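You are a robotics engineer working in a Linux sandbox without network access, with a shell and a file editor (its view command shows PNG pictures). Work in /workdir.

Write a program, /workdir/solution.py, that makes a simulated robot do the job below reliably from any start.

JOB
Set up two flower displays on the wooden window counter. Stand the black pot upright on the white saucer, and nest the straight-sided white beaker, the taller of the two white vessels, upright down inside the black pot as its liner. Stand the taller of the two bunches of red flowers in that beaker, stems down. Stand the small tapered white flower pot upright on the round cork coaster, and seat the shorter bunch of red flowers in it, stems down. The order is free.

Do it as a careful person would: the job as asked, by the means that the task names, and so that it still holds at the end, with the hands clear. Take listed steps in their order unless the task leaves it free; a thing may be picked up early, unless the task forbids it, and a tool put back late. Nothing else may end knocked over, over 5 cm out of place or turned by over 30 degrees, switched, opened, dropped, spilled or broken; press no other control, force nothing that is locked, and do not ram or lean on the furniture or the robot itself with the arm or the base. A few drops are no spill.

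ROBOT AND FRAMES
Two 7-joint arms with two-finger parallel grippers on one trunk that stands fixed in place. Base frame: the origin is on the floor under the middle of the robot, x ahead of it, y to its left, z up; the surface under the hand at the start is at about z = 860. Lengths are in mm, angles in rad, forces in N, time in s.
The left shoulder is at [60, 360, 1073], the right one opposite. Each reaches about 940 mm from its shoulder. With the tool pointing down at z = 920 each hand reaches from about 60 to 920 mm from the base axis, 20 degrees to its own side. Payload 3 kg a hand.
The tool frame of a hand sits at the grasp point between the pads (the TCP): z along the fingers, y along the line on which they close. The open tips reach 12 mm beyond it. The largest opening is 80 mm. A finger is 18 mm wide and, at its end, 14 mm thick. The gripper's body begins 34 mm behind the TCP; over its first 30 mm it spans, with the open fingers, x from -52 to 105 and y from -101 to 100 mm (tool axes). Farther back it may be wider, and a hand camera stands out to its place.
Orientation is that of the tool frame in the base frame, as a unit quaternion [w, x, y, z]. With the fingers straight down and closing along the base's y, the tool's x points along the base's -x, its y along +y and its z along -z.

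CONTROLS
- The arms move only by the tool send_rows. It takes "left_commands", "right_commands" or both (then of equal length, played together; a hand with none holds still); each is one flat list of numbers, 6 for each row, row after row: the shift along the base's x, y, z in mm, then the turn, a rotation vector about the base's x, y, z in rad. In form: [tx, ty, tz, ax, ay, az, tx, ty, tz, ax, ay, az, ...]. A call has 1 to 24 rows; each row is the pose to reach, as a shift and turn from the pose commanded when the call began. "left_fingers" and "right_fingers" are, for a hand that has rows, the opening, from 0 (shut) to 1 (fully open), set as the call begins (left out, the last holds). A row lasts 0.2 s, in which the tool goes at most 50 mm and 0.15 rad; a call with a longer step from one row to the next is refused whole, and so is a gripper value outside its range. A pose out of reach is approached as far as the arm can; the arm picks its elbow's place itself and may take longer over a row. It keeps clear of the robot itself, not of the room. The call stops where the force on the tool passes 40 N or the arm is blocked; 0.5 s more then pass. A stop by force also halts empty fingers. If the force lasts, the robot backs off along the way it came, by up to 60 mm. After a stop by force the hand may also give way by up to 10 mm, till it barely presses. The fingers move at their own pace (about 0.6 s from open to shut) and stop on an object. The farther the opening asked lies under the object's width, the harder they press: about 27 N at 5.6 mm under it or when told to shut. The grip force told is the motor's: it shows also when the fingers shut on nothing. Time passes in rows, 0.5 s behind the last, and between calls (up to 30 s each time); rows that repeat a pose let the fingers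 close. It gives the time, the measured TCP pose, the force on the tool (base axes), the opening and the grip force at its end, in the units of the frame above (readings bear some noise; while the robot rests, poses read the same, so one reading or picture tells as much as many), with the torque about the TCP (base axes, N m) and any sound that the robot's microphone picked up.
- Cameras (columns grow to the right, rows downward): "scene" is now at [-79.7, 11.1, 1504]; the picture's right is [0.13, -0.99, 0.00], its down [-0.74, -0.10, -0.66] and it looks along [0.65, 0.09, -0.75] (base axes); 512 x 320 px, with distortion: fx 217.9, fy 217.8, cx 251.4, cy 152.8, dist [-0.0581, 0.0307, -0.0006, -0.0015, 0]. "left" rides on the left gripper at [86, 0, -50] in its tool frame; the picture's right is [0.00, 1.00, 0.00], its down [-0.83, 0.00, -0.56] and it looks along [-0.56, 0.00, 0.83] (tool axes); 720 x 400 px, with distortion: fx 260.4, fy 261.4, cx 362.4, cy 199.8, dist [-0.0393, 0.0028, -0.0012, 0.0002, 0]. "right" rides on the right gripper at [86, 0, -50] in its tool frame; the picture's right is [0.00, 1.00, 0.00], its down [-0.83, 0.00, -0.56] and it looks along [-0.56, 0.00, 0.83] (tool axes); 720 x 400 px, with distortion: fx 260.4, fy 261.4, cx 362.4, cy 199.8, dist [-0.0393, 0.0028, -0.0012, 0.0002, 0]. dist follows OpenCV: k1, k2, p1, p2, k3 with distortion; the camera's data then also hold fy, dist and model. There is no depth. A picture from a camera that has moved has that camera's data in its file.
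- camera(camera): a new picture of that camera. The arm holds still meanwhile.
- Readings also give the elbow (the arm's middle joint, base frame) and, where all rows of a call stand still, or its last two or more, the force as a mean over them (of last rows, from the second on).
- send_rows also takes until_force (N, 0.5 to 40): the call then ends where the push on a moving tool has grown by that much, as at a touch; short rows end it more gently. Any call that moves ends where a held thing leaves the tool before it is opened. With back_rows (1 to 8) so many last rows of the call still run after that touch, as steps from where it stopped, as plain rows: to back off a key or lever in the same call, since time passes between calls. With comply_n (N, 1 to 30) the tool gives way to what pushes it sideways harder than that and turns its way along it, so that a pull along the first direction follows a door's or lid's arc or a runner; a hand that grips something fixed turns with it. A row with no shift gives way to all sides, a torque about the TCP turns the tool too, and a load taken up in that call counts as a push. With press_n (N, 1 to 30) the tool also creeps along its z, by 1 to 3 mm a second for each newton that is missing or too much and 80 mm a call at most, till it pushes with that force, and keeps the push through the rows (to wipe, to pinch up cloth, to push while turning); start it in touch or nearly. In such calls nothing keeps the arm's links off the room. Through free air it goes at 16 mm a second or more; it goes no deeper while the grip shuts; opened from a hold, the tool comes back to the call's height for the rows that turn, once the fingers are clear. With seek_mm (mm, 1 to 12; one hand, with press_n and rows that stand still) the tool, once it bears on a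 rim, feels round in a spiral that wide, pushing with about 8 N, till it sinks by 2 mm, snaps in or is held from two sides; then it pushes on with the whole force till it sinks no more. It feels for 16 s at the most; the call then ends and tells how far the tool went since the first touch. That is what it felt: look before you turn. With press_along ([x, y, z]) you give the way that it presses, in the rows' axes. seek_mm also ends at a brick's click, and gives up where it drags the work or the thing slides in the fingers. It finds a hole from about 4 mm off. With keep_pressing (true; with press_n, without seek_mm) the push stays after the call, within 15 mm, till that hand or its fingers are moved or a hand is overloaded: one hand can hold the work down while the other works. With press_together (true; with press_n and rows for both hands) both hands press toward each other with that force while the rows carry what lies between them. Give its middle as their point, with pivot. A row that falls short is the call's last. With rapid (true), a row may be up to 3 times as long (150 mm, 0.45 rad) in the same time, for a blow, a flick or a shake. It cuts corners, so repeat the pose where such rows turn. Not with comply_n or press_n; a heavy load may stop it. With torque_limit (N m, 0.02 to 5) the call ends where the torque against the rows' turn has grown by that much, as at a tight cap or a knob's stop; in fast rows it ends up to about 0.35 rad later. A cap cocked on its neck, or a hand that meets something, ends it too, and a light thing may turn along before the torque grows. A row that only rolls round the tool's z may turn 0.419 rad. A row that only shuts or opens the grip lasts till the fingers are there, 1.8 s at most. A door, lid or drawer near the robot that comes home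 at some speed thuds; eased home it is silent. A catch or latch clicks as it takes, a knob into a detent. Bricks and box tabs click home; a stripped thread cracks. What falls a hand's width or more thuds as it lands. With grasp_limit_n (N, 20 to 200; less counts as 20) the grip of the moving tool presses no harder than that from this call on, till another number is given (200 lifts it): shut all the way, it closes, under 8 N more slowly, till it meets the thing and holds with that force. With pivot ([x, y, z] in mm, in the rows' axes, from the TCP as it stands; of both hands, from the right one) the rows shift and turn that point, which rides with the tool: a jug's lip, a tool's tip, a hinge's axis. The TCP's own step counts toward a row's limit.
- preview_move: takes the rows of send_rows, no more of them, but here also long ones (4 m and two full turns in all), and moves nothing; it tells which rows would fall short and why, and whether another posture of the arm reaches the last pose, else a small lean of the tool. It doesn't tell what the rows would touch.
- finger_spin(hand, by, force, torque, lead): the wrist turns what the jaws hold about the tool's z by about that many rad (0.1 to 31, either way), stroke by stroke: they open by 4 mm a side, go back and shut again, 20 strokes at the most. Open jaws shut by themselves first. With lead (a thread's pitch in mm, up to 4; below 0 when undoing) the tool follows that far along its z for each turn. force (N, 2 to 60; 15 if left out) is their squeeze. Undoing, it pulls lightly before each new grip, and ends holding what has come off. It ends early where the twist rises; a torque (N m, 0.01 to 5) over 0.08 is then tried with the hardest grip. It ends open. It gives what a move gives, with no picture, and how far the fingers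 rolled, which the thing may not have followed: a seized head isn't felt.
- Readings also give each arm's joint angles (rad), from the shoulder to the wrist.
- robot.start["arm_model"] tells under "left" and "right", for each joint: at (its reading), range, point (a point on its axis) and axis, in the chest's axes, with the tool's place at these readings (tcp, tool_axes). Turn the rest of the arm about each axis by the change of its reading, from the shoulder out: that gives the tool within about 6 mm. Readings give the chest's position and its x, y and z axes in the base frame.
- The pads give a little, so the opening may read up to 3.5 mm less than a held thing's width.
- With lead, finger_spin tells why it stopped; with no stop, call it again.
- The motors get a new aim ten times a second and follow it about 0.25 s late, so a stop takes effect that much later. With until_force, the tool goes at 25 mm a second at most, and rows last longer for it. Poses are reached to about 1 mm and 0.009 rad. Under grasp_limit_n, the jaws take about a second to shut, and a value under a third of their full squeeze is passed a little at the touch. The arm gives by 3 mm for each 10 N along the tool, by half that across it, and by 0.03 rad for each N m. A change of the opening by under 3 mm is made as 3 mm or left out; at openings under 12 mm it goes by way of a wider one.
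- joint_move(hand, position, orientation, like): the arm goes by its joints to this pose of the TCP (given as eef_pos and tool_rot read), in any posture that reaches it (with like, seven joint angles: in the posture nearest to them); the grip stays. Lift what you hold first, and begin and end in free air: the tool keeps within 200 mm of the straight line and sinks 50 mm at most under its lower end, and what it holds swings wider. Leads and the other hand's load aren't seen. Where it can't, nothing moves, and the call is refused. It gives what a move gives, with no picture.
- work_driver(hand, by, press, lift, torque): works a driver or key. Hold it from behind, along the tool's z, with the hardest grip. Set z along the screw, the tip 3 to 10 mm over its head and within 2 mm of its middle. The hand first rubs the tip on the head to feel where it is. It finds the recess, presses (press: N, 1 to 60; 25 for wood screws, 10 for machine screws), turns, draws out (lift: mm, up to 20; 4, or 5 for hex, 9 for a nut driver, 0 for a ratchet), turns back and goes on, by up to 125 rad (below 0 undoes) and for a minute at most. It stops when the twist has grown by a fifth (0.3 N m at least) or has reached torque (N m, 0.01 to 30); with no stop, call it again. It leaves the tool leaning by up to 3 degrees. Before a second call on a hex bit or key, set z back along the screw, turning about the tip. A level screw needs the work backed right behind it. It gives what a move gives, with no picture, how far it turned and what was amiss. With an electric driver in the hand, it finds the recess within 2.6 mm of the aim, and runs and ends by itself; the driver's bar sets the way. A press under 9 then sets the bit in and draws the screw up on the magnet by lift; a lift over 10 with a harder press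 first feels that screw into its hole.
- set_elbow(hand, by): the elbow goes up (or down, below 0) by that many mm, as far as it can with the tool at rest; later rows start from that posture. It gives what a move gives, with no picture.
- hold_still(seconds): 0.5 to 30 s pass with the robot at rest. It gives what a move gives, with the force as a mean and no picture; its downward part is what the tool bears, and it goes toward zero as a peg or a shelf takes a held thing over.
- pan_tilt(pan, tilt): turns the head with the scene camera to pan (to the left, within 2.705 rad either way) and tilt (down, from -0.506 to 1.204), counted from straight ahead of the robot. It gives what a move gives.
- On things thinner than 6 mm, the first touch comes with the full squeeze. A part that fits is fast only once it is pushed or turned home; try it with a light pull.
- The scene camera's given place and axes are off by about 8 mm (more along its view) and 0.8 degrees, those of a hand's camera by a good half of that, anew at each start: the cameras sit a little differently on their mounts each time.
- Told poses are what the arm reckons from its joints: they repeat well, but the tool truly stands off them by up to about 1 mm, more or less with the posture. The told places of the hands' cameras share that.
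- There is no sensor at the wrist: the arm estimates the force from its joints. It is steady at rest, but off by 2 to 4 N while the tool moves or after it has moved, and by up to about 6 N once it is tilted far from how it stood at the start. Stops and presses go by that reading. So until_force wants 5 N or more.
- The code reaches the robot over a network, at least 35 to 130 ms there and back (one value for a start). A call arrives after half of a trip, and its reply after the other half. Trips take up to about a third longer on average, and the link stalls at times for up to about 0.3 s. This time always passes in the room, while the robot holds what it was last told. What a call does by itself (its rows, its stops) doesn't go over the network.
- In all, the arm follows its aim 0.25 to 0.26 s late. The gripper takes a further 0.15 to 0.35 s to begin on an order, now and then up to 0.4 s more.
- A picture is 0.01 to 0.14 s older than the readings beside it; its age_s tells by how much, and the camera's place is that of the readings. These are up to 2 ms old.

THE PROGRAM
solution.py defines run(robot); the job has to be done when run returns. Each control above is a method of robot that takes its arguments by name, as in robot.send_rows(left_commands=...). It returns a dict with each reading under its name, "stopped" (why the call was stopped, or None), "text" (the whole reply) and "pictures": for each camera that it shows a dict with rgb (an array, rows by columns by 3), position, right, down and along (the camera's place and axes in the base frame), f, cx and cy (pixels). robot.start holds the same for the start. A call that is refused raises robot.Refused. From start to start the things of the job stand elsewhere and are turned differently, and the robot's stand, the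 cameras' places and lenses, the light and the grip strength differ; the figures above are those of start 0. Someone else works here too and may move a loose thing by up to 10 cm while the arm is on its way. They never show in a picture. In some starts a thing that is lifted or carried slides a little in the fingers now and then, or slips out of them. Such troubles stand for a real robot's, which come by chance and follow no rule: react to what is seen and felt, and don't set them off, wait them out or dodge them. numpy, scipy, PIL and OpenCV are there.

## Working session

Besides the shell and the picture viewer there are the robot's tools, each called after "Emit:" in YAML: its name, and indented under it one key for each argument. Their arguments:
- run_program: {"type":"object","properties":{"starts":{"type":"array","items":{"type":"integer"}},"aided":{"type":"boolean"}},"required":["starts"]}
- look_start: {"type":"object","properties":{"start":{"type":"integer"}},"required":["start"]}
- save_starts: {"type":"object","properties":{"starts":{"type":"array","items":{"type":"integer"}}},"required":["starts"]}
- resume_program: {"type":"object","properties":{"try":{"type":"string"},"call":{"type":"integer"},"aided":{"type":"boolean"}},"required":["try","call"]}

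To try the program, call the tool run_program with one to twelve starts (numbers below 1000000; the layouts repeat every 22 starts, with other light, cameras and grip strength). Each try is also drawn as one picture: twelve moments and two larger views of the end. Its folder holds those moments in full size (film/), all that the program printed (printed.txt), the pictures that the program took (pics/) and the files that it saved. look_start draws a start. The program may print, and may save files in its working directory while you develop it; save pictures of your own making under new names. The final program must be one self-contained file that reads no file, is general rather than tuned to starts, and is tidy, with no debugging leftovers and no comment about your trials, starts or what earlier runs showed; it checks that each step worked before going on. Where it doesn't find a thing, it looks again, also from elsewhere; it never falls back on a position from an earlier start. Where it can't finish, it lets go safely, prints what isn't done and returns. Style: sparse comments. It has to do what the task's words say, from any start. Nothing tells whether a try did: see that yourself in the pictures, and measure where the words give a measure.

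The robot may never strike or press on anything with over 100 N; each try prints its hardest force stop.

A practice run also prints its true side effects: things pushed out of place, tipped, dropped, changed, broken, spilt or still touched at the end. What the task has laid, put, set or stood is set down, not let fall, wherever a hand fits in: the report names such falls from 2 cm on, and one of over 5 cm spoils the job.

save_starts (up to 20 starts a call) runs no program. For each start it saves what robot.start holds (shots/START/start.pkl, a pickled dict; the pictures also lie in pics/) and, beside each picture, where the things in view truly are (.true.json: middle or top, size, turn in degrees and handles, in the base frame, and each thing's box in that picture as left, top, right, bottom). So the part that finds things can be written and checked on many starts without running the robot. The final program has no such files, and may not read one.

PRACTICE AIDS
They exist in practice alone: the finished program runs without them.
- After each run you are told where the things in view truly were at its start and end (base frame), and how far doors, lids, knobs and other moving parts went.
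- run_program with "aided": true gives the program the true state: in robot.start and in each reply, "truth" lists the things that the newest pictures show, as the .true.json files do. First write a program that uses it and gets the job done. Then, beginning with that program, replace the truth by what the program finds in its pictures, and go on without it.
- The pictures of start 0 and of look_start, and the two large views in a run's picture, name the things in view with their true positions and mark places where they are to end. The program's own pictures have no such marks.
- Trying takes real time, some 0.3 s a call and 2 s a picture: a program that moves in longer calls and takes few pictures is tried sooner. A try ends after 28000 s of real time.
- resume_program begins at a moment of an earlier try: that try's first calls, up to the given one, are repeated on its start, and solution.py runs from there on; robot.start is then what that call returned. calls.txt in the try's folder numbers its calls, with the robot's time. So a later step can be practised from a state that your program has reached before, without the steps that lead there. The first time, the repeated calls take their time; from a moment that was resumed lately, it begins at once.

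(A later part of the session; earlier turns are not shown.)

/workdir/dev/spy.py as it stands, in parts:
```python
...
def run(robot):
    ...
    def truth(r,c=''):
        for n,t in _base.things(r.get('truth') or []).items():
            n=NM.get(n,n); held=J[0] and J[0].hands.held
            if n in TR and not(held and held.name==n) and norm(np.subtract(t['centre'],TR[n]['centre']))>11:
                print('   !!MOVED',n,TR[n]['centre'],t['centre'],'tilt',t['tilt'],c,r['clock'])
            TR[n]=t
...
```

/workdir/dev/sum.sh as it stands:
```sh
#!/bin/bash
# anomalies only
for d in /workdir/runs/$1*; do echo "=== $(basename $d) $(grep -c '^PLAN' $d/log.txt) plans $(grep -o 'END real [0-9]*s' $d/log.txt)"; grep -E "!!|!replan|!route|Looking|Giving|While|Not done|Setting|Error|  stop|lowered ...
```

```bash
cd /workdir; sed -i "s/c,r\['clock'\])/c,r.get('clock'))/" dev/spy.py; dev/sum.sh 021 170 14; sed -n 1,75p runs/021_start0/log.txt | cut -c1-170
```

```text
=== 021_start0 30 plans END real 4991s
   !!MOVED beaker [487.0, 244.0, 895.0] [486.0, 244.0, 988.0] tilt 0 send_rows 80.4
   !!MOVED beaker [486.0, 244.0, 988.0] [398.0, -185.0, 941.0] tilt 0 joint_move 82.5
   !!MOVED beaker [397.0, -184.0, 942.0] [397.0, -184.0, 914.0] tilt 6 send_rows 91.0
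   !!MOVED beaker [397.0, -184.0, 914.0] [396.0, -185.0, 903.0] tilt 6 send_rows 93.5
Looking again: the small pot isn't seen standing in its place
    !search beaker False [ 85.7 425.   -5.7] lean 0/0 2025 1s [22, 23, 24]
    locate beaker False [ 85.7 425.   -5.7] lean 0/0 0.04(0.8) [22, 23, 24]
      stop stopped in row 9 (right hand): the force on the tool changed left [ -0.3  -0.1 -55.7] F [-0.9, -1.4, 1.6]
    lowered False above 87.2 [-0.4  0.6 -0.2] lean 0/0
      stop stopped in row 8 (right hand): the force on the tool changed left [ -0.    0.5 -55.1] F [-1.9, -1.1, 0.2]
    lowered False above 87.4 [-1.  1.  0.] lean 1/1
      stop stopped in row 8 (right hand): the force on the tool changed left [ -0.2  -0.8 -55.9] F [0.7, -0.4, 3.1]
    lowered False above 86.9 [-0.6  0.   0.5] lean 0/0
    !replanned [ 571.4 -110.3  860. ]
=== 021_start1 9 plans END real 1071s
   !!INJECT drop tall bunch foot [ 622.  -190.9 1019.6]
Looking again: the held thing left the tool (injected)
   !!MOVED tall bunch [622.0, -189.0, 1103.0] [428.0, 299.0, 33.0] tilt 80 send_rows 269.3
    !search tall bunch False [ 194.  -489.9  911. ] lean 0/80 yaw -84 2025 0s [56, 57, 58]
    locate tall bunch False [ 194.  -489.9  911. ] lean 0/80 yaw -84 0.00(1.3) [56, 57, 58]
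    !search tall bunch False [ 194.  -489.9  911. ] lean 0/80 yaw -84 13395 1s [56, 57, 58]
    !search tall bunch False [ 194.  -489.9  911. ] lean 0/80 yaw -84 2025 0s [56, 57, 58, 59]
    locate tall bunch False [ 194.  -489.9  911. ] lean 0/80 yaw -84 0.00(1.8) [56, 57, 58, 59]
    !search tall bunch False [ 194.  -489.9  911. ] lean 0/80 yaw -84 13395 1s [56, 57, 58, 59]
    !search tall bunch False [ 194.  -489.9  911. ] lean 0/80 yaw -84 2025 0s [56, 57, 58, 59, 60]
    locate tall bunch False [ 194.  -489.9  911. ] lean 0/80 yaw -84 0.00(2.4) [56, 57, 58, 59, 60]
    !search tall bunch False [ 194.  -489.9  911. ] lean 0/80 yaw -84 13395 1s [56, 57, 58, 59, 60]
    !search tall bunch False [ 194.  -489.9  911. ] lean 0/80 yaw -84 2025 0s [56, 57, 58, 59, 60, 61]
    locate tall bunch False [ 194.  -489.9  911. ] lean 0/80 yaw -84 0.00(2.8) [56, 57, 58, 59, 60, 61]
=== 021_start10 30 plans END real 1749s
   !!INJECT drop beaker foot [544.9 111.7 947.6]
Looking again: the held thing left the tool (injected)
   !!MOVED beaker [542.0, 112.0, 984.0] [631.0, 86.0, 888.0] tilt 90 send_rows 165.6
      stop stopped in row 11 (left hand): the force on the tool changed left [ 24.4 -11.8  -0.3] F [1.0, -0.8, -0.9]
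   !!MOVED small pot [410.0, 119.0, 894.0] [399.0, 122.0, 894.0] tilt 0 send_rows 190.6
Looking again: stopped in row 11 (left hand): the force on the tool changed by as much as was asked; the commanded pose now lies on the row's line, as far along as the to
      stop stopped in row 2 (left hand): the force on the tool changed  left [ 59.4 -27.8  -0.1] F [3.3, -0.9, 2.9]
   !!MOVED small pot [399.0, 122.0, 894.0] [369.0, 132.0, 894.0] tilt 1 send_rows 214.3
Looking again: stopped in row 2 (left hand): the force on the tool changed by as much as was asked; the commanded pose now lies on the row's line, as far along as the too
   !!STOP send_rows stopped in row 1 (left hand): the force on the tool passed its limit at 40 N (the readings are from after the stop); the commanded pose is n
      stop stopped in row 1 (left hand): the force on the tool passed i left [ 1.4 -1.2 -1.6] F [0.4, -1.1, -2.0]
      stop stopped in row 7 (left hand): the force on the tool changed  left [ 39.5 -18.8  -0.5] F [1.7, 1.2, 1.1]
   !!MOVED small pot [409.0, 119.0, 894.0] [386.0, 128.0, 894.0] tilt 0 send_rows 279.3
Looking again: stopped in row 7 (left hand): the force on the tool changed by as much as was asked; the commanded pose now lies on the row's line, as far along as the too
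=== 021_start12 5 plans END real 576s
   !!INJECT drop black pot foot [721.  119.  949.9]
Looking again: the held thing left the tool (injected)
   !!MOVED black pot [723.0, 119.0, 993.0] [723.0, 120.0, 903.0] tilt 0 send_rows 216.1
   !!MOVED black pot [723.0, 120.0, 903.0] [747.0, 111.0, 903.0] tilt 0 joint_move 248.4
=== 021_start17 8 plans END real 1034s
   !!INJECT drop black pot foot [ 723.7 -189.8 1004.3]
Looking again: the held thing left the tool (injected)
   !!MOVED black pot [724.0, -190.0, 1048.0] [726.0, -191.0, 909.0] tilt 0 send_rows 209.0
    lowered False above 97.3 [ 0.5  0.6 -0.6] lean 6/6
    lowered False above 97.7 [-0.2 -0.6 -1.2] lean 6/6
    lowered False above 97.5 [ 0.1 -0.1 -0.5] lean 7/7
    !replanned [800.9 127.1 860. ]
=== 021_start3 9 plans END real 732s
   !!INJECT drop tall bunch foot [ 878.2 -187.3  904.9]
Looking again: the tall bunch isn't in the hand
Looking again: things have moved
Not done: tall bunch on the beaker
=== 021_start4 8 plans END real 831s
   !!INJECT drop tall bunch foot [655.2 -32.1 946.1]
Looking again: the held thing left the tool (injected)
   !!MOVED tall bunch [654.0, -33.0, 1030.0] [571.0, 41.0, 893.0] tilt 79 send_rows 176.0
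   !!MOVED beaker [524.0, 25.0, 895.0] [467.0, 38.0, 895.0] tilt 0 joint_move 226.5
Looking again: things have moved
=== 021_start5 7 plans END real 777s
   !!INJECT drop short bunch foot [ 573.8 -158.5  939.1]
Looking again: the held thing left the tool (injected)
   !!MOVED short bunch [575.0, -156.0, 988.0] [542.0, -203.0, 888.0] tilt 76 send_rows 209.4
      stop stopped in row 10 (right hand): the force on the tool change left [ -0.5   0.2 -30.3] F [0.0, -0.6, 0.1]
   !!MOVED short bunch [351.0, -177.0, 946.0] [346.0, -177.0, 930.0] tilt 6 send_rows 255.4
=== 021_start6 7 plans END real 820s
   !!INJECT drop short bunch foot [712.2 -93.3 992. ]
Looking again: the held thing left the tool (injected)
   !!MOVED short bunch [713.0, -91.0, 1041.0] [755.0, 50.0, 888.0] tilt 76 send_rows 195.4
      stop stopped in row 10 (left hand): the force on the tool changed left [ -0.3   0.1 -29. ] F [2.5, 2.6, 0.1]
   !!MOVED short bunch [412.0, -199.0, 944.0] [405.0, -203.0, 931.0] tilt 14 send_rows 257.3
=== 021_start7 8 plans END real 1033s
   !!INJECT drop short bunch foot [787.   13.1 963.1]
Looking again: the held thing left the tool (injected)
   !!MOVED short bunch [786.0, 11.0, 1014.0] [813.0, 57.0, 889.0] tilt 74 send_rows 140.4
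      stop stopped in row 10 (left hand): the force on the tool changed left [  0.4  -0.3 -29.7] F [4.6, -0.3, 7.9]
   !!MOVED short bunch [345.0, -7.0, 945.0] [346.0, -6.0, 932.0] tilt 3 send_rows 342.8
   !!MOVED short bunch [346.0, -6.0, 932.0] [346.0, -8.0, 920.0] tilt 0 send_rows 346.0
=== 021_start8 7 plans END real 718s
   !!INJECT drop beaker foot [ 664.6  107.8 1018. ]
Looking again: the held thing left the tool (injected)
   !!MOVED beaker [664.0, 107.0, 1053.0] [667.0, 107.0, 906.0] tilt 0 send_rows 167.8
      stop it fell short left [ 1.3  1.  28.7] F [0.0, 0.2, 1.6]
Looking again: things have moved
=== 021_start9 18 plans END real 1529s
Looking again: things have moved
   !!MOVED beaker [629.0, 143.0, 895.0] [629.0, 143.0, 988.0] tilt 0 send_rows 88.5
   !!MOVED beaker [629.0, 143.0, 988.0] [391.0, -238.0, 1040.0] tilt 0 joint_move 90.9
   !!MOVED beaker [391.0, -238.0, 1040.0] [390.0, -239.0, 941.0] tilt 0 joint_move 92.7
    !replanned [ 388.3 -234.   866. ]
   !!MOVED beaker [385.0, -237.0, 939.0] [385.0, -237.0, 915.0] tilt 13 send_rows 120.5
Looking again: things have moved
    !search beaker False [223.8 287.1  -5.7] lean 0/0 2025 0s [31, 32, 33]
    locate beaker False [223.8 287.1  -5.7] lean 0/0 0.00(2.6) [31, 32, 33]
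   !!INJECT drop beaker foot [ 611.4 -225.6 1015.7]
Looking again: the held thing left the tool (injected)
   !!MOVED beaker [615.0, -226.0, 1051.0] [607.0, -229.0, 906.0] tilt 0 send_rows 216.0
      stop stopped in row 12 (right hand): the force on the tool change left [ -1.1  -0.4 -29.2] F [0.4, 0.3, 1.4]
Looking again: stopped in row 12 (right hand): the force on the tool changed by as much as was asked; the commanded pose now lies on the row's line, as far along as the t
find_all 4 views 3s 
     saucer      [-2.9 -0.6  0. ] lean 0/0 1.00(2.8) 
     coaster     [-2.2  2.  -0.3] lean 0/0 1.00(1.1) 
     small pot   [-3.4  1.4 -0.3] lean 0/0 0.96(2.4) 
     black pot   [ 1.4  1.2 -0.5] lean 0/0 0.98(0.9) 
     beaker      [-1.1  0.1  0.3] lean 0/0 0.99(1.3) 
     short bunch [-2.8 -1.7 -1.5] lean 0/0 yaw 16 0.90(2.1) 
     tall bunch  [-3.2  0.6 -1. ] lean 0/0 yaw 2 0.96(2.2) 
     [array([ 3.9, -4. , -1.4, -0.7,  0.6, -0.8]), array([-3.9, -0.7,  2.9, -0. ,  0.1, -0. ]), array([ 4.9, -4.6,  3.9,  0.1, -0.1,  0. ])]
find_all 12 views 8s 
     saucer      [-0.5 -1.4 -0. ] lean 0/0 1.00(10.8) 
     coaster     [ 0.5  0.1 -0.3] lean 0/0 0.99(7.5) 
     small pot   [-74.7 436.4  -0.4] lean 0/0 0.91(1.8) 
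     black pot   [ 0.5 -1.4 -0.5] lean 0/0 0.85(6.5) 
     beaker      [-0.3 -2.   0.3] lean 0/0 0.99(6.1) 
     short bunch [-1.8 -1.8 -1.5] lean 0/0 yaw 12 0.94(7.2) 
     tall bunch  [-1.3  0.9 -1. ] lean 0/0 yaw 3 0.93(7.6) 
     [array([ 7.7, -0.9,  0.9, -0.5,  0.5, -1.1]), array([-3.9,  1.4,  6.4,  0.1, -0.1, -0.1]), array([ 5.2, -0.7,  4.4, -0.1, -0.1, -0.4])]
PLAN small pot -> coaster left cost 0.5 lean 0 1s clock 50.1
    locate small pot True [-80.1 437.2  -0.4] lean 0/0 0.63(0.5) [12]
    !search small pot kept [-80.7 437.6  -0.4] lean 0/0 2025 0s [13]
    locate small pot True [-80.7 437.6  -0.4] lean 0/0 0.58(0.4) [13]
   !!MOVED beaker [487.0, 244.0, 895.0] [486.0, 244.0, 988.0] tilt 0 send_rows 80.4
    held small pot [-82.4 434.   99.3] lean 7/0 0.96(0.7) [15] inhand [ 402.5 -191.7  103.5]
    taken w 55.0 [-82.4 434.   99.3] lean 7/0 inhand [ 402.5 -191.7  103.5]
   !!MOVED beaker [486.0, 244.0, 988.0] [398.0, -185.0, 941.0] tilt 0 joint_move 82.5
    locate coaster True [ 0.1 -0.1 -0.3] lean 0/0 0.94(1.6) [16, 17]
    held small pot [-175.1   13.2   48.7] lean 5/0 0.87(0.8) 0.46(0.5) [16, 17] inhand [-164.1  -59.3   58.2]
    locate coaster True [-0.1 -0.3 -0.3] lean 0/0 1.00(1.6) [18, 19]
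    held small pot [-171.8   14.2   47.4] lean 2/0 0.70(0.8) 0.53(0.5) [18, 19] inhand [-158.3  -58.5   71.9]
   !!MOVED beaker [397.0, -184.0, 942.0] [397.0, -184.0, 914.0] tilt 6 send_rows 91.0
   !!MOVED beaker [397.0, -184.0, 914.0] [396.0, -185.0, 903.0] tilt 6 send_rows 93.5
    lowered True above 2.8 [-173.9   13.4    8.5] lean 0/0
    !search small pot BEATEN [-2.8 -0.6 -0.3] lean 0/0 2025 0s [20, 21]
    locate small pot True [-2.8 -0.6 -0.3] lean 0/0 0.97(2.0) [20, 21]
Looking again: the small pot isn't seen standing in its place
    locate saucer True [-0.9 -1.4 -0. ] lean 0/0 1.00(2.5) [22, 23, 24]
    locate coaster True [ 1.1 -0.2 -0.3] lean 0/0 0.74(2.4) [22, 23, 24]
    locate small pot True [ 0.4  0.2 -0.3] lean 0/0 0.92(2.5) [22, 23, 24]
    locate black pot True [ 1.4 -2.2 -0.5] lean 0/0 0.86(0.9) [22, 23, 24]
    !search beaker False [ 85.7 425.   -5.7] lean 0/0 2025 1s [22, 23, 24]
    locate beaker False [ 85.7 425.   -5.7] lean 0/0 0.04(0.8) [22, 23, 24]
    !search beaker True [ 2.3 -2.7 -5.7] lean 0/0 13395 1s [22, 23, 24]
    locate short bunch True [-2.3 -1.9 -1.5] lean 0/0 yaw 20 0.91(1.3) [22, 23, 24]
    locate tall bunch True [-0.9  0.9 -1. ] lean 0/0 yaw 3 0.95(1.7) [22, 23, 24]
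  reviewed 32s
PLAN small pot -> coaster right cost 0.5 lean 0 4s clock 110.6
    locate small pot True [ 1.1  0.9 -0.3] lean 0/0 0.86(1.0) [25]
    locate small pot True [ 1.2  0.9 -0.3] lean 0/0 0.88(1.0) [26]
    held small pot [ 1.7  1.3 -1.2] lean 1/0 0.95(0.8) [28] inhand [ 1.3 -0.5 11.8]
    taken w 50.3 [ 1.7  1.3 -1.2] lean 1/0 inhand [ 1.3 -0.5 11.8]
    locate coaster True [ 0.9  0.4 -0.3] lean 0/0 0.89(1.5) [29, 30]
    held small pot [-0.8  0.3  0.9] lean 2/0 0.76(0.8) 0.82(0.7) [29, 30] inhand [ 1.3 -0.1 12.5]
    locate coaster True [ 1.2  0.5 -0.3] lean 0/0 0.88(1.5) [31, 32]
    held small pot [-1.2  0.5  0.3] lean 0/2 0.84(0.8) 0.83(0.7) [31, 32] inhand [ 1.3 -0.3 12.3]
      stop stopped in row 9 (right hand): the force on the tool changed left [ -0.3  -0.1 -55.7] F [-0.9, -1.4, 1.6]
    lowered False above 87.2 [-0.4  0.6 -0.2] lean 0/0
    locate coaster True [ 1.2  0.4 -0.3] lean 0/0 0.89(1.5) [33, 34]
    held small pot [-1.1  0.1 -0.1] lean 1/0 0.85(0.8) 0.84(0.7) [33, 34] inhand [ 2.  -0.  11.8]
    locate coaster True [ 1.1  0.6 -0.3] lean 0/0 0.89(1.5) [35, 36]
    held small pot [-0.7  0.1  0.3] lean 1/0 0.82(0.8) 0.81(0.7) [35, 36] inhand [ 2.4  0.6 12.2]
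      stop stopped in row 8 (right hand): the force on the tool changed left [ -0.    0.5 -55.1] F [-1.9, -1.1, 0.2]
    lowered False above 87.4 [-1.  1.  0.] lean 1/1
    locate coaster True [ 1.   0.5 -0.3] lean 0/0 0.90(1.5) [37, 38]
    held small pot [-1.1  0.9  0. ] lean 1/1 0.83(0.8) 0.80(0.7) [37, 38] inhand [ 2.5 -0.4 11.9]
    locate coaster True [ 1.1  0.4 -0.3] lean 0/0 0.90(1.5) [39, 40]
    held small pot [-1.3  0.3  0.5] lean 1/1 0.79(0.8) 0.83(0.6) [39, 40] inhand [ 1.9 -0.1 12.2]
      stop stopped in row 8 (right hand): the force on the tool changed left [ -0.2  -0.8 -55.9] F [0.7, -0.4, 3.1]
    lowered False above 86.9 [-0.6  0.   0.5] lean 0/0
    !replanned [ 571.4 -110.3  860. ]
    held small pot [ 0.5  0.3 -0.1] lean 2/0 0.89(0.8) 0.96(0.6) [41, 42] inhand [ 2.2  0.1 11.3]
    held small pot [-0.1  0.8  0.9] lean 1/2 0.84(0.8) 0.95(0.7) [43, 44] inhand [ 2.1 -0.5 11.9]
    lowered True above 0.6 [0.1 1.3 0.3] lean 1/1
    locate small pot True [ 0.5  0.3 -0.3] lean 0/0 0.85(2.0) [45, 46]
PLAN small pot -> coaster left cost 0.3 lean 0 2s clock 172.0
```

```bash
cd /workdir; f(){ grep -v -E "^    locate (saucer|coaster) True" runs/021_start$1/log.txt | sed -n "/INJECT/,+$2p" | cut -c1-175; }; echo == 3; f 3 50; echo == 8; f 8 45; echo == 17; f 17 60
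```

```text
== 3
   !!INJECT drop tall bunch foot [ 878.2 -187.3  904.9]
    held tall bunch [ 2.3  1.6 -0.3] lean 0/0 yaw 6 0.99(0.3) [55] inhand [ 3.1 -0.3  2.9]
    taken w 0.0 [ 2.3  1.6 -0.3] lean 0/0 yaw 6 inhand [ 3.1 -0.3  2.9]
Looking again: the tall bunch isn't in the hand
    !search black pot kept [ 0.5  1.9 -0.5] lean 0/0 2025 1s [56, 57, 58]
    locate black pot True [ 0.5  1.9 -0.5] lean 0/0 0.60(1.0) [56, 57, 58]
    locate beaker None [-2.3  0.6  0.3] lean 0/0 0.06(0.1) [56, 57, 58]
    locate short bunch True [ 1.2  3.  -0.4] lean 3/0 yaw 5 0.98(0.5) [56, 57, 58]
    !search tall bunch True [-19.8   2.2   6.3] lean 74/80 2025 0s [56, 57, 58]
    locate tall bunch True [-19.8   2.2   6.3] lean 74/80 0.67(2.0) [56, 57, 58]
  reviewed 26s
PLAN tall bunch -> beaker right cost 4.8 lean 83 0s clock 258.1
    locate tall bunch True [ 1.  -1.2 -1.2] lean 78/80 0.87(0.8) [59]
Looking again: things have moved
    !search black pot kept [ 3.8  5.  -0.5] lean 0/0 2025 1s [60, 61, 62]
    locate black pot True [ 3.8  5.  -0.5] lean 0/0 0.52(0.8) [60, 61, 62]
    locate beaker True [3.6 4.  0.3] lean 0/0 0.95(0.9) [60, 61, 62]
    locate short bunch True [ 0.8  2.9 -0.6] lean 2/0 yaw 8 1.00(0.4) [60, 61, 62]
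    locate tall bunch True [ 2.1  2.3 -4.9] lean 80/80 0.94(2.2) [60, 61, 62]
  reviewed 21s
PLAN None 0s clock 276.4
    !search black pot kept [ 3.3  3.7 -0.5] lean 0/0 2025 1s [63, 64, 65]
    locate black pot True [ 3.3  3.7 -0.5] lean 0/0 0.61(1.0) [63, 64, 65]
    locate beaker True [2.9 2.4 0.3] lean 0/0 0.79(1.8) [63, 64, 65]
    locate short bunch True [ 0.9  3.  -0.7] lean 3/0 yaw 9 1.00(0.4) [63, 64, 65]
    locate tall bunch True [ 0.5  0.6 -4.1] lean 80/80 0.93(2.2) [63, 64, 65]
  reviewed 17s
PLAN None 0s clock 282.4
    !search black pot kept [ 2.9  3.7 -0.5] lean 0/0 2025 1s [66, 67, 68]
    locate black pot True [ 2.9  3.7 -0.5] lean 0/0 0.61(1.1) [66, 67, 68]
    locate beaker True [2.9 2.4 0.3] lean 0/0 0.81(1.8) [66, 67, 68]
    locate short bunch True [ 1.   3.  -0.9] lean 3/0 yaw 10 1.00(0.4) [66, 67, 68]
    locate tall bunch True [ 1.   0.9 -4.5] lean 80/80 0.94(2.2) [66, 67, 68]
  reviewed 19s
PLAN None 0s clock 290.1
    !search black pot kept [ 2.5  4.1 -0.5] lean 0/0 2025 1s [69, 70, 71]
    locate black pot True [ 2.5  4.1 -0.5] lean 0/0 0.60(1.1) [69, 70, 71]
    locate beaker True [2.6 2.4 0.3] lean 0/0 0.81(1.8) [69, 70, 71]
    locate short bunch True [ 1.1  3.1 -1.1] lean 4/0 yaw 11 1.00(0.4) [69, 70, 71]
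    locate tall bunch True [ 0.1  0.9 -4. ] lean 80/80 0.93(2.2) [69, 70, 71]
  reviewed 20s
Not done: tall bunch on the beaker
END real 732s {'black pot': ([708.0, -151.0, 909.0], 0), 'saucer': ([705.0, -153.0, 870.0], 0), 'beaker': ([710.0, -151.0, 906.0], 0), 'tall bunch': ([926.0, -176.0, 893.0], 8
== 8
   !!INJECT drop beaker foot [ 664.6  107.8 1018. ]
Looking again: the held thing left the tool (injected)
   !!MOVED beaker [664.0, 107.0, 1053.0] [667.0, 107.0, 906.0] tilt 0 send_rows 167.8
      stop it fell short left [ 1.3  1.  28.7] F [0.0, 0.2, 1.6]
    locate small pot True [-0.5  1.5 -0.3] lean 0/0 0.94(2.6) [36, 37, 38]
    locate black pot True [-1.2  0.9 -0.4] lean 0/0 0.74(1.7) [36, 37, 38]
    locate beaker True [  9.1   1.4 -10.7] lean 0/0 0.75(1.0) [36, 37, 38]
    locate short bunch True [-0.9  0.3 -1.5] lean 0/0 yaw 9 0.91(0.9) [36, 37, 38]
    locate tall bunch True [-2.8 -1.2 -1. ] lean 0/0 yaw 1 0.94(1.7) [36, 37, 38]
  reviewed 26s
PLAN beaker -> black pot left cost 0.0 lean 0 0s clock 183.8
    !search beaker BEATEN [ 42.8  -6.1 -16.9] lean 88/0 2025 0s [39]
    locate beaker True [ 42.8  -6.1 -16.9] lean 88/0 0.92(0.5) [39]
Looking again: things have moved
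    locate small pot True [-0.1  0.9 -0.3] lean 0/0 0.93(2.6) [40, 41, 42]
    locate black pot True [-0.6  0.9 -0.4] lean 0/0 0.76(1.5) [40, 41, 42]
    !search beaker True [-0.8  0.4  0.3] lean 0/0 2025 0s [40, 41, 42]
    locate beaker True [-0.8  0.4  0.3] lean 0/0 0.97(1.2) [40, 41, 42]
    locate short bunch True [-1.1  0.7 -1.5] lean 0/0 yaw 5 0.94(1.1) [40, 41, 42]
    locate tall bunch True [-1.5 -1.8 -1. ] lean 0/0 yaw -3 0.95(0.9) [40, 41, 42]
  reviewed 25s
PLAN short bunch -> small pot left cost 0.2 lean 0 0s clock 201.7
    locate short bunch True [-1.5  1.6 -1.5] lean 0/0 yaw 5 1.00(0.5) [43]
    locate short bunch True [-1.6  1.8 -1.5] lean 0/0 yaw 4 1.00(0.5) [44]
    held short bunch [-1.7  1.3 -0.8] lean 1/0 yaw 3 0.81(0.6) [46] inhand [ 0.3 -0.6 18.9]
    taken w 66.9 [-1.7  1.3 -0.8] lean 1/0 yaw 3 inhand [ 0.3 -0.6 18.9]
    locate small pot True [ 1.1  1.2 -0.3] lean 0/0 0.94(1.6) [47, 48]
    held short bunch [ 0.7  2.2 -0.1] lean 1/3 yaw 1 0.80(0.6) 0.94(0.6) [47, 48] inhand [ 0.6 -1.5 19.8]
    locate small pot True [ 0.7  1.2 -0.3] lean 0/0 0.94(1.7) [49, 50]
    held short bunch [ 0.4  1.6 -0.3] lean 1/3 yaw 1 0.86(0.6) 0.94(0.6) [49, 50] inhand [ 0.9 -0.9 20. ]
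    lowered True above 0.9 [ 0.   2.  -0.5] lean 1/3 yaw 1
    locate short bunch True [ 1.1  2.4 -0.4] lean 2/0 yaw 3 0.98(1.0) [51, 52]
PLAN tall bunch -> beaker left cost 2.1 lean 83 0s clock 246.8
    locate tall bunch True [-0.5 -3.2 -1. ] lean 0/0 yaw -6 0.90(0.8) [53]
    locate tall bunch True [-0.9 -2.9 -1. ] lean 0/0 yaw -6 0.92(0.7) [54]
    held tall bunch [ 0.8 -1.4 -1.2] lean 2/0 yaw -6 0.94(0.4) [56] inhand [ 3.6 -0.2  4. ]
    taken w 35.7 [ 0.8 -1.4 -1.2] lean 2/0 yaw -6 inhand [ 3.6 -0.2  4. ]
    locate black pot True [ 1.2 -0.9 -0.4] lean 0/0 0.78(0.7) [57, 58]
    held tall bunch [-2.2 -0.3 -1.5] lean 5/5 yaw -10 0.85(0.4) 0.86(0.7) [57, 58] inhand [ 2.4 -0.7  3.2]
    locate black pot True [ 1.2 -1.  -0.4] lean 0/0 0.76(0.7) [59, 60]
    held tall bunch [-2.4 -0.5 -2. ] lean 1/1 yaw -10 0.91(0.4) 0.86(0.7) [59, 60] inhand [ 2.9 -0.5  3.4]
    lowered True above 11.6 [-2.3 -0.9 -2.3] lean 1/1 yaw -10
   !!MOVED tall bunch [667.0, 107.0, 973.0] [663.0, 99.0, 962.0] tilt 10 send_rows 293.0
    locate tall bunch True [-3.5 -0.7 -1.7] lean 8/10 yaw -7 0.87(1.2) [61, 62]
PLAN None 0s clock 296.1
    locate short bunch True [ 0.1  1.5 -1.4] lean 3/0 yaw 1 1.00(1.2) [63, 64, 65]
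== 17
   !!INJECT drop black pot foot [ 723.7 -189.8 1004.3]
Looking again: the held thing left the tool (injected)
   !!MOVED black pot [724.0, -190.0, 1048.0] [726.0, -191.0, 909.0] tilt 0 send_rows 209.0
    locate black pot True [ 2.   0.3 -6.5] lean 0/0 0.67(1.6) [46, 47, 48]
    locate beaker True [-1.7 -2.1  0.2] lean 0/0 1.00(1.5) [46, 47, 48]
    locate short bunch True [ 1.  -1.2 -0.6] lean 2/0 yaw 8 1.00(0.8) [46, 47, 48]
    locate tall bunch True [ 0.1 -1.5 -1. ] lean 0/0 yaw -7 0.92(2.0) [46, 47, 48]
  reviewed 22s
PLAN beaker -> black pot left cost 2.6 lean 34 0s clock 220.2
    locate beaker True [ 1.5 -2.2  0.2] lean 0/0 0.75(1.0) [49]
    locate beaker True [ 1.7 -2.2  0.2] lean 0/0 0.73(0.9) [50]
    held beaker [ 1.3 -1.6  1.6] lean 8/9 0.87(0.8) [52] inhand [17.5  0.3 29.6]
    taken w 19.6 [ 1.3 -1.6  1.6] lean 8/9 inhand [17.5  0.3 29.6]
    locate black pot True [ 3.3  2.4 -6.5] lean 0/0 0.66(0.9) [53, 54]
    held beaker [1.9 0.3 0. ] lean 10/9 0.89(0.8) 0.93(0.5) [53, 54] inhand [16.7 -0.7 30.2]
    locate black pot True [ 5.4  4.3 -6.5] lean 0/0 0.70(1.0) [55, 56]
    held beaker [ 0.5 -0.6 -0.2] lean 6/6 0.98(0.8) 0.95(0.6) [55, 56] inhand [15.6  0.2 30.9]
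    locate black pot True [ 2.9  1.9 -6.5] lean 0/0 0.68(1.0) [57, 58]
    held beaker [ 1.  -0.2 -0.7] lean 6/5 0.98(0.8) 0.98(0.6) [57, 58] inhand [15.6  0.  30.5]
    locate black pot True [ 3.3  2.6 -6.5] lean 0/0 0.66(1.0) [59, 60]
    held beaker [ 1.1 -0.2 -0.4] lean 6/5 0.98(0.8) 0.93(0.6) [59, 60] inhand [15.8 -0.1 30.7]
    lowered False above 97.3 [ 0.5  0.6 -0.6] lean 6/6
    locate black pot True [ 5.5  4.3 -6.5] lean 0/0 0.71(1.0) [61, 62]
    held beaker [ 1.4  0.3 -0.4] lean 7/6 0.98(0.8) 0.95(0.6) [61, 62] inhand [15.1 -0.9 30.8]
    locate black pot True [ 3.1  2.2 -6.5] lean 0/0 0.74(1.0) [63, 64]
    held beaker [ 1.1 -0.2 -0.6] lean 6/5 0.97(0.8) 0.97(0.6) [63, 64] inhand [15.   0.1 31.4]
    locate black pot True [ 3.4  2.3 -6.5] lean 0/0 0.70(1.0) [65, 66]
    held beaker [ 1.2  0.1 -0.8] lean 6/5 0.98(0.8) 1.00(0.6) [65, 66] inhand [15.2 -0.8 31.2]
    lowered False above 97.7 [-0.2 -0.6 -1.2] lean 6/6
    locate black pot True [ 2.9  1.7 -6.5] lean 0/0 0.65(1.0) [67, 68]
    held beaker [ 0.9  0.3 -0.9] lean 7/6 0.94(0.8) 0.98(0.6) [67, 68] inhand [13.8 -1.1 31.5]
    locate black pot True [ 4.6  3.9 -6.5] lean 0/0 0.70(1.0) [69, 70]
    held beaker [ 0.5  0.2 -1.4] lean 7/6 0.94(0.8) 0.96(0.6) [69, 70] inhand [13.8 -0.9 31.6]
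    locate black pot True [ 4.1  3.5 -6.5] lean 0/0 0.66(1.0) [71, 72]
    held beaker [ 0.6 -0.1 -1. ] lean 7/6 0.95(0.8) 0.97(0.6) [71, 72] inhand [13.5 -0.8 31.5]
    lowered False above 97.5 [ 0.1 -0.1 -0.5] lean 7/7
    !replanned [800.9 127.1 860. ]
    held beaker [-0.4  0.3 -0.2] lean 2/1 0.95(0.8) 1.00(0.8) [73, 74] inhand [12.3 -1.5 32.4]
    held beaker [-0.4  0.1 -0.4] lean 1/2 1.00(0.8) 1.00(0.8) [75, 76] inhand [11.9 -1.5 32.2]
    lowered True above -0.0 [-0.2 -0.6  0.2] lean 0/1
    locate beaker True [-0.5 -0.5  0.3] lean 0/0 1.00(2.0) [77, 78]
PLAN beaker -> black pot left cost 1.0 lean 26 1s clock 332.6
    locate beaker True [ 1.  -0.9  0.3] lean 0/0 1.00(1.0) [79]
    locate beaker True [ 1.2 -1.1  0.2] lean 0/0 1.00(1.0) [80]
    held beaker [ 1.5 -0.4  0.3] lean 4/5 0.91(0.8) [82] inhand [15.4  0.2 29.3]
    taken w 19.4 [ 1.5 -0.4  0.3] lean 4/5 inhand [15.4  0.2 29.3]
    locate black pot True [-1.7 -0.3  0.6] lean 1/0 0.85(1.1) [83, 84]
    held beaker [ 0.6 -1.2  0.9] lean 6/5 0.78(0.8) 0.97(0.8) [83, 84] inhand [16.   0.4 30. ]
    locate black pot True [-1.9 -0.3  0.6] lean 1/0 0.77(1.2) [85, 86]
    held beaker [ 0.1 -0.9  0.9] lean 3/3 0.85(0.8) 0.97(0.8) [85, 86] inhand [15.7  0.8 30.3]
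    lowered True above 0.3 [-0.1 -0.1  0.6] lean 3/3
    locate beaker True [-0.5 -0.1  1.3] lean 0/0 0.77(0.9) [87, 88]
PLAN tall bunch -> beaker right cost 0.8 lean 83 0s clock 380.8
    locate tall bunch True [-0.1 -2.5 -1. ] lean 0/0 yaw -1 0.74(0.7) [89]
    locate tall bunch True [-0.1 -2.7 -1. ] lean 0/0 yaw 1 0.76(0.7) [90]
    held tall bunch [ 1.  -2.  -1.7] lean 1/0 yaw 1 0.80(0.4) [92] inhand [3.4 0.1 3.2]
    taken w 35.5 [ 1.  -2.  -1.7] lean 1/0 yaw 1 inhand [3.4 0.1 3.2]
    locate black pot None [-1.9 -0.3  0.6] lean 1/0 1.00(0.1) [93, 94]
    held tall bunch [ 1.5 -2.4 -1.4] lean 2/0 yaw 0 0.88(0.4) 0.91(0.3) [93, 94] inhand [3.  1.1 2.8]
    locate black pot None [-1.9 -0.3  0.6] lean 1/0 1.00(0.1) [95, 96]
    held tall bunch [ 0.6 -1.7 -1.6] lean 0/2 yaw 0 0.89(0.4) 0.89(0.3) [95, 96] inhand [3.4 0.7 3.9]
```

```bash
cd /workdir; f(){ grep -v -E "^    locate (saucer|coaster) True" runs/021_start$1/log.txt | sed -n "/INJECT/,+$2p" | cut -c1-175; }; echo == 10; f 10 75; echo == 9; sed -n 1,22p runs/021_start9/log.txt | cut -c1-150;  f 9 40
```

```text
== 10
   !!INJECT drop beaker foot [544.9 111.7 947.6]
Looking again: the held thing left the tool (injected)
   !!MOVED beaker [542.0, 112.0, 984.0] [631.0, 86.0, 888.0] tilt 90 send_rows 165.6
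    locate small pot True [ 2.2 -0.8 -0.3] lean 0/0 0.94(2.7) [36, 37, 38]
    locate black pot True [-0.2  1.3 -0.5] lean 0/0 0.76(1.9) [36, 37, 38]
    !search beaker True [ 2.3 -1.9  0. ] lean 91/90 2025 0s [36, 37, 38]
    locate beaker True [ 2.3 -1.9  0. ] lean 91/90 0.86(2.6) [36, 37, 38]
    locate short bunch True [-1.3 -1.4 -1.5] lean 0/0 yaw 19 0.91(1.6) [36, 37, 38]
    locate tall bunch True [-3.7  1.6 -1. ] lean 0/0 yaw -3 0.65(1.6) [36, 37, 38]
  reviewed 18s
PLAN beaker -> black pot left cost 5.4 lean 34 0s clock 175.1
    locate beaker True [ 4.3 -5.4 -1.7] lean 92/90 0.87(1.0) [39]
    locate beaker True [ 3.  -4.8 -2.6] lean 93/90 0.86(1.0) [40]
      stop stopped in row 11 (left hand): the force on the tool changed left [ 24.4 -11.8  -0.3] F [1.0, -0.8, -0.9]
   !!MOVED small pot [410.0, 119.0, 894.0] [399.0, 122.0, 894.0] tilt 0 send_rows 190.6
Looking again: stopped in row 11 (left hand): the force on the tool changed by as much as was asked; the commanded pose now lies on the row's line, as far along as the tool go
    locate small pot True [ 2.3  0.1 -0.3] lean 0/0 0.93(1.9) [42, 43, 44]
    locate black pot True [ 0.7  1.8 -0.5] lean 0/0 0.83(1.6) [42, 43, 44]
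    locate beaker True [ 2.3 -1.8  0.3] lean 91/90 0.96(2.6) [42, 43, 44]
    locate short bunch True [ 1.6 -1.4 -1.5] lean 0/0 yaw 17 0.90(0.9) [42, 43, 44]
    locate tall bunch True [-3.2  2.5 -1. ] lean 0/0 yaw -2 0.75(1.8) [42, 43, 44]
  reviewed 27s
PLAN beaker -> black pot left cost 8.0 lean 34 0s clock 199.2
    locate beaker True [ 2.9 -4.  -2.1] lean 93/90 0.80(1.0) [45]
    locate beaker True [ 3.2 -4.7 -2.7] lean 94/90 0.84(1.0) [46]
      stop stopped in row 2 (left hand): the force on the tool changed  left [ 59.4 -27.8  -0.1] F [3.3, -0.9, 2.9]
   !!MOVED small pot [399.0, 122.0, 894.0] [369.0, 132.0, 894.0] tilt 1 send_rows 214.3
Looking again: stopped in row 2 (left hand): the force on the tool changed by as much as was asked; the commanded pose now lies on the row's line, as far along as the tool got
    locate small pot True [ 4.5 -0.2 -0.3] lean 0/0 0.98(1.8) [48, 49, 50]
    locate black pot True [ 0.9  1.8 -0.5] lean 0/0 0.81(1.6) [48, 49, 50]
    locate beaker True [ 2.1 -1.5  0.5] lean 91/90 0.96(2.6) [48, 49, 50]
    locate short bunch True [ 1.5 -1.1 -1.5] lean 0/0 yaw 15 0.90(0.9) [48, 49, 50]
    locate tall bunch True [-2.9  2.3 -1. ] lean 0/0 yaw -2 0.75(1.8) [48, 49, 50]
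  reviewed 32s
PLAN small pot -> coaster right cost 0.5 lean 0 1s clock 225.1
    locate small pot True [-0.1  1.5 -0.3] lean 0/0 0.95(1.0) [51]
    locate small pot True [-0.7  1.7 -0.3] lean 0/0 0.96(1.0) [52]
    held small pot [ 0.6  1.5 -1.9] lean 1/1 0.98(0.8) [54] inhand [ 0.8  0.9 11.9]
    taken w 49.5 [ 0.6  1.5 -1.9] lean 1/1 inhand [ 0.8  0.9 11.9]
    held small pot [ 0.6  1.6 -1. ] lean 2/1 0.93(0.8) 0.50(0.5) [55, 56] inhand [ 1.2  0.5 12.3]
    held small pot [ 0.8  1.6 -0.8] lean 0/1 0.96(0.8) 0.56(0.5) [57, 58] inhand [ 1.3  0.7 12. ]
    lowered True above -0.6 [ 0.1  1.  -1. ] lean 0/0
    locate small pot True [ 0.2  1.1 -0.4] lean 0/0 0.78(2.0) [59, 60]
PLAN beaker -> black pot left cost 10.5 lean 34 0s clock 260.0
    locate beaker True [ 4.6 -5.7 -1.8] lean 93/90 0.82(1.0) [61]
   !!STOP send_rows stopped in row 1 (left hand): the force on the tool passed its limit at 40 N (the readings are from after the stop); the commanded pose is n
      stop stopped in row 1 (left hand): the force on the tool passed i left [ 1.4 -1.2 -1.6] F [0.4, -1.1, -2.0]
    locate beaker True [ 3.5 -4.9 -2.3] lean 94/90 0.84(1.0) [62]
      stop stopped in row 7 (left hand): the force on the tool changed  left [ 39.5 -18.8  -0.5] F [1.7, 1.2, 1.1]
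   !!MOVED small pot [409.0, 119.0, 894.0] [386.0, 128.0, 894.0] tilt 0 send_rows 279.3
Looking again: stopped in row 7 (left hand): the force on the tool changed by as much as was asked; the commanded pose now lies on the row's line, as far along as the tool got
    locate small pot True [ 2.6 -0.7 -0.4] lean 0/0 1.00(1.8) [64, 65, 66]
    locate black pot True [ 0.6  1.8 -0.5] lean 0/0 0.82(1.6) [64, 65, 66]
    locate beaker True [ 2.2 -1.7  0.3] lean 91/90 0.96(2.6) [64, 65, 66]
    locate short bunch True [ 1.4 -1.1 -1.5] lean 0/0 yaw 16 0.91(0.9) [64, 65, 66]
    locate tall bunch True [-3.2  2.2 -1. ] lean 0/0 yaw -2 0.76(1.8) [64, 65, 66]
  reviewed 23s
PLAN small pot -> coaster right cost 0.2 lean 0 1s clock 288.0
    locate small pot True [ 0.5  1.1 -0.4] lean 0/0 0.95(1.0) [67]
    locate small pot True [-0.1  0.9 -0.4] lean 0/0 0.94(1.0) [68]
    held small pot [ 0.9  1.7 -1.9] lean 0/0 0.99(0.8) [70] inhand [ 1.3  1.2 12.1]
    taken w 48.9 [ 0.9  1.7 -1.9] lean 0/0 inhand [ 1.3  1.2 12.1]
    held small pot [ 0.2  0.9 -1. ] lean 1/0 0.96(0.8) 0.56(0.5) [71, 72] inhand [ 0.7  0.9 12.2]
    held small pot [-0.   1.5 -0.5] lean 1/0 0.96(0.8) 0.52(0.5) [73, 74] inhand [ 1.1  0.4 12.8]
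    lowered True above -1.0 [ 0.4  1.4 -1.4] lean 1/0
    locate small pot True [ 0.4  1.3 -0.4] lean 0/0 0.79(2.0) [75, 76]
PLAN beaker -> black pot left cost 13.1 lean 34 0s clock 324.9
    locate beaker True [ 2.9 -4.7 -1.7] lean 93/90 0.81(1.0) [77]
   !!STOP send_rows stopped in row 1 (left hand): the force on the tool passed its limit at 40 N (the readings are from after the stop); the commanded pose is n
      stop stopped in row 1 (left hand): the force on the tool passed i left [ 0.6 -0.9 -1.9] F [-0.9, -0.3, -1.6]
    locate beaker True [ 4.6 -5.5 -2.5] lean 94/90 0.85(1.0) [78]
Looking again: the beaker needs another grasp
    locate small pot True [ 2.5  0.4 -0.4] lean 0/0 0.91(1.9) [79, 80, 81]
    locate black pot True [ 1.   1.7 -0.5] lean 0/0 0.84(1.6) [79, 80, 81]
    locate beaker True [ 1.9 -1.7  0.6] lean 91/90 0.97(2.6) [79, 80, 81]
    locate short bunch True [ 1.1 -0.9 -1.5] lean 0/0 yaw 16 0.90(1.0) [79, 80, 81]
== 9
find_all 4 views 3s 
     saucer      [-3.2  1.9  0. ] lean 0/0 1.00(3.2) 
     coaster     [-2.3  1.8 -0.3] lean 0/0 0.97(1.6) 
     small pot   [-82.4 534.   -0.3] lean 0/0 0.94(1.1) 
     black pot   [-3.   1.2 -0.5] lean 0/0 0.89(2.1) 
     beaker      [-2.9  1.6  0.3] lean 0/0 0.99(1.9) 
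     short bunch [-2.1  2.5 -1.5] lean 0/0 yaw 13 0.97(2.3) 
     tall bunch  [-1.6  1.8 -1. ] lean 0/0 yaw -10 0.99(2.4) 
     [array([  6.1,  -0.6, -15.8,  -0.5,   0.8,  -0.4]), array([-1.4, -0.5,  3.5,  0. ,  0.4, -0.1]), array([ 2.8, -4.3,  7.8,  0.4, -0.4,  0.1])]
find_all 12 views 12s 
     saucer      [-1.5  0.6 -0. ] lean 0/0 1.00(11.1) 
     coaster     [-1.   1.4 -0.3] lean 0/0 1.00(6.8) 
     small pot   [-65.9 532.9  -0.3] lean 0/0 0.81(2.2) 
     black pot   [-0.7  0.6 -0.5] lean 0/0 0.87(7.8) 
     beaker      [-0.4 -0.   0.2] lean 0/0 0.97(9.0) 
     short bunch [-0.5 -0.6 -1.5] lean 0/0 yaw 3 0.98(7.7) 
     tall bunch  [-0.4 -0.5 -1. ] lean 0/0 yaw -5 0.95(7.7) 
     [array([  4.3,  -1.8, -13.2,  -0.4,   1. ,  -0.2]), array([-2. ,  1.7,  8.2,  0. ,  0.1,  0.1]), array([ 2. , -1.6,  8. ,  0.5, -0.7,  0.1])]
PLAN small pot -> coaster left cost 0.3 lean 0 2s clock 45.8
    !search small pot kept [-63.3 532.7  -0.3] lean 0/0 2025 0s [12]
    locate small pot True [-63.3 532.7  -0.3] lean 0/0 0.44(0.3) [12]
    !search small pot True [-45.4 533.9  -4.5] lean 84/0 2025 0s [13]
   !!INJECT drop beaker foot [ 611.4 -225.6 1015.7]
Looking again: the held thing left the tool (injected)
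   !!MOVED beaker [615.0, -226.0, 1051.0] [607.0, -229.0, 906.0] tilt 0 send_rows 216.0
    !search small pot True [-133.7  153.5   -5.8] lean 85/0 2025 0s [48, 49, 50]
    locate small pot True [-133.7  153.5   -5.8] lean 85/0 0.64(1.4) [48, 49, 50]
    !search black pot kept [-1.3 -0.5 -0.5] lean 0/0 2025 1s [48, 49, 50]
    locate black pot True [-1.3 -0.5 -0.5] lean 0/0 0.61(1.6) [48, 49, 50]
    locate beaker True [  8.   -1.3 -10.7] lean 0/0 0.75(1.2) [48, 49, 50]
    locate short bunch True [ 0.2 -0.8 -1.5] lean 0/0 yaw 10 0.98(1.6) [48, 49, 50]
    locate tall bunch True [-0.2 -1.1 -1. ] lean 0/0 yaw -8 0.92(1.8) [48, 49, 50]
  reviewed 22s
PLAN beaker -> black pot right cost 0.6 lean 0 7s clock 227.7
    locate beaker True [  9.6   5.2 -10.7] lean 0/0 0.72(0.8) [51]
    locate beaker True [  8.6   5.3 -10.7] lean 0/0 0.75(0.8) [52]
      stop stopped in row 12 (right hand): the force on the tool change left [ -1.1  -0.4 -29.2] F [0.4, 0.3, 1.4]
Looking again: stopped in row 12 (right hand): the force on the tool changed by as much as was asked; the commanded pose now lies on the row's line, as far along as the tool g
    locate small pot True [-134.2  155.2   -6.3] lean 86/0 0.65(1.3) [54, 55, 56]
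    !search black pot kept [-1.6  0.2 -0.5] lean 0/0 2025 1s [54, 55, 56]
    locate black pot True [-1.6  0.2 -0.5] lean 0/0 0.57(1.7) [54, 55, 56]
    locate beaker True [  7.1   2.7 -10.7] lean 0/0 0.72(1.2) [54, 55, 56]
    locate short bunch True [-0.  -0.4 -1.5] lean 0/0 yaw 10 0.99(1.2) [54, 55, 56]
    locate tall bunch True [-0.9 -1.2 -1. ] lean 0/0 yaw -9 0.92(1.8) [54, 55, 56]
  reviewed 20s
PLAN beaker -> black pot right cost 0.9 lean 14 8s clock 256.2
    locate beaker True [  9.1  11.3 -10.7] lean 0/0 0.72(0.6) [57]
    locate beaker True [  8.9   9.9 -10.7] lean 0/0 0.78(0.6) [58]
      stop stopped in row 13 (right hand): the force on the tool change left [ -0.8  -0.6 -27.8] F [1.2, 0.1, 1.8]
Looking again: stopped in row 13 (right hand): the force on the tool changed by as much as was asked; the commanded pose now lies on the row's line, as far along as the tool g
    locate small pot True [-135.5  155.4   -5. ] lean 85/0 0.67(1.5) [60, 61, 62]
    locate black pot True [-1.4 -0.4 -0.5] lean 0/0 0.64(1.6) [60, 61, 62]
    locate beaker True [  2.5   7.5 -10.7] lean 0/0 0.67(1.1) [60, 61, 62]
    locate short bunch True [-0.  -0.8 -1.5] lean 0/0 yaw 7 0.99(1.9) [60, 61, 62]
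    locate tall bunch True [-0.8 -1.2 -1. ] lean 0/0 yaw -5 0.91(1.3) [60, 61, 62]
  reviewed 18s
PLAN beaker -> black pot left cost 1.2 lean 14 8s clock 283.7
    locate beaker True [ 17.2   6.9 -10.7] lean 0/0 0.74(0.6) [63]
Looking again: things have moved
    locate small pot True [-134.3  155.6   -6.2] lean 86/0 0.62(1.2) [64, 65, 66]
    !search black pot kept [-1.5  0.3 -0.5] lean 0/0 2025 1s [64, 65, 66]
    locate black pot True [-1.5  0.3 -0.5] lean 0/0 0.61(1.6) [64, 65, 66]
    locate beaker True [  6.5   2.9 -10.7] lean 0/0 0.72(1.2) [64, 65, 66]
```

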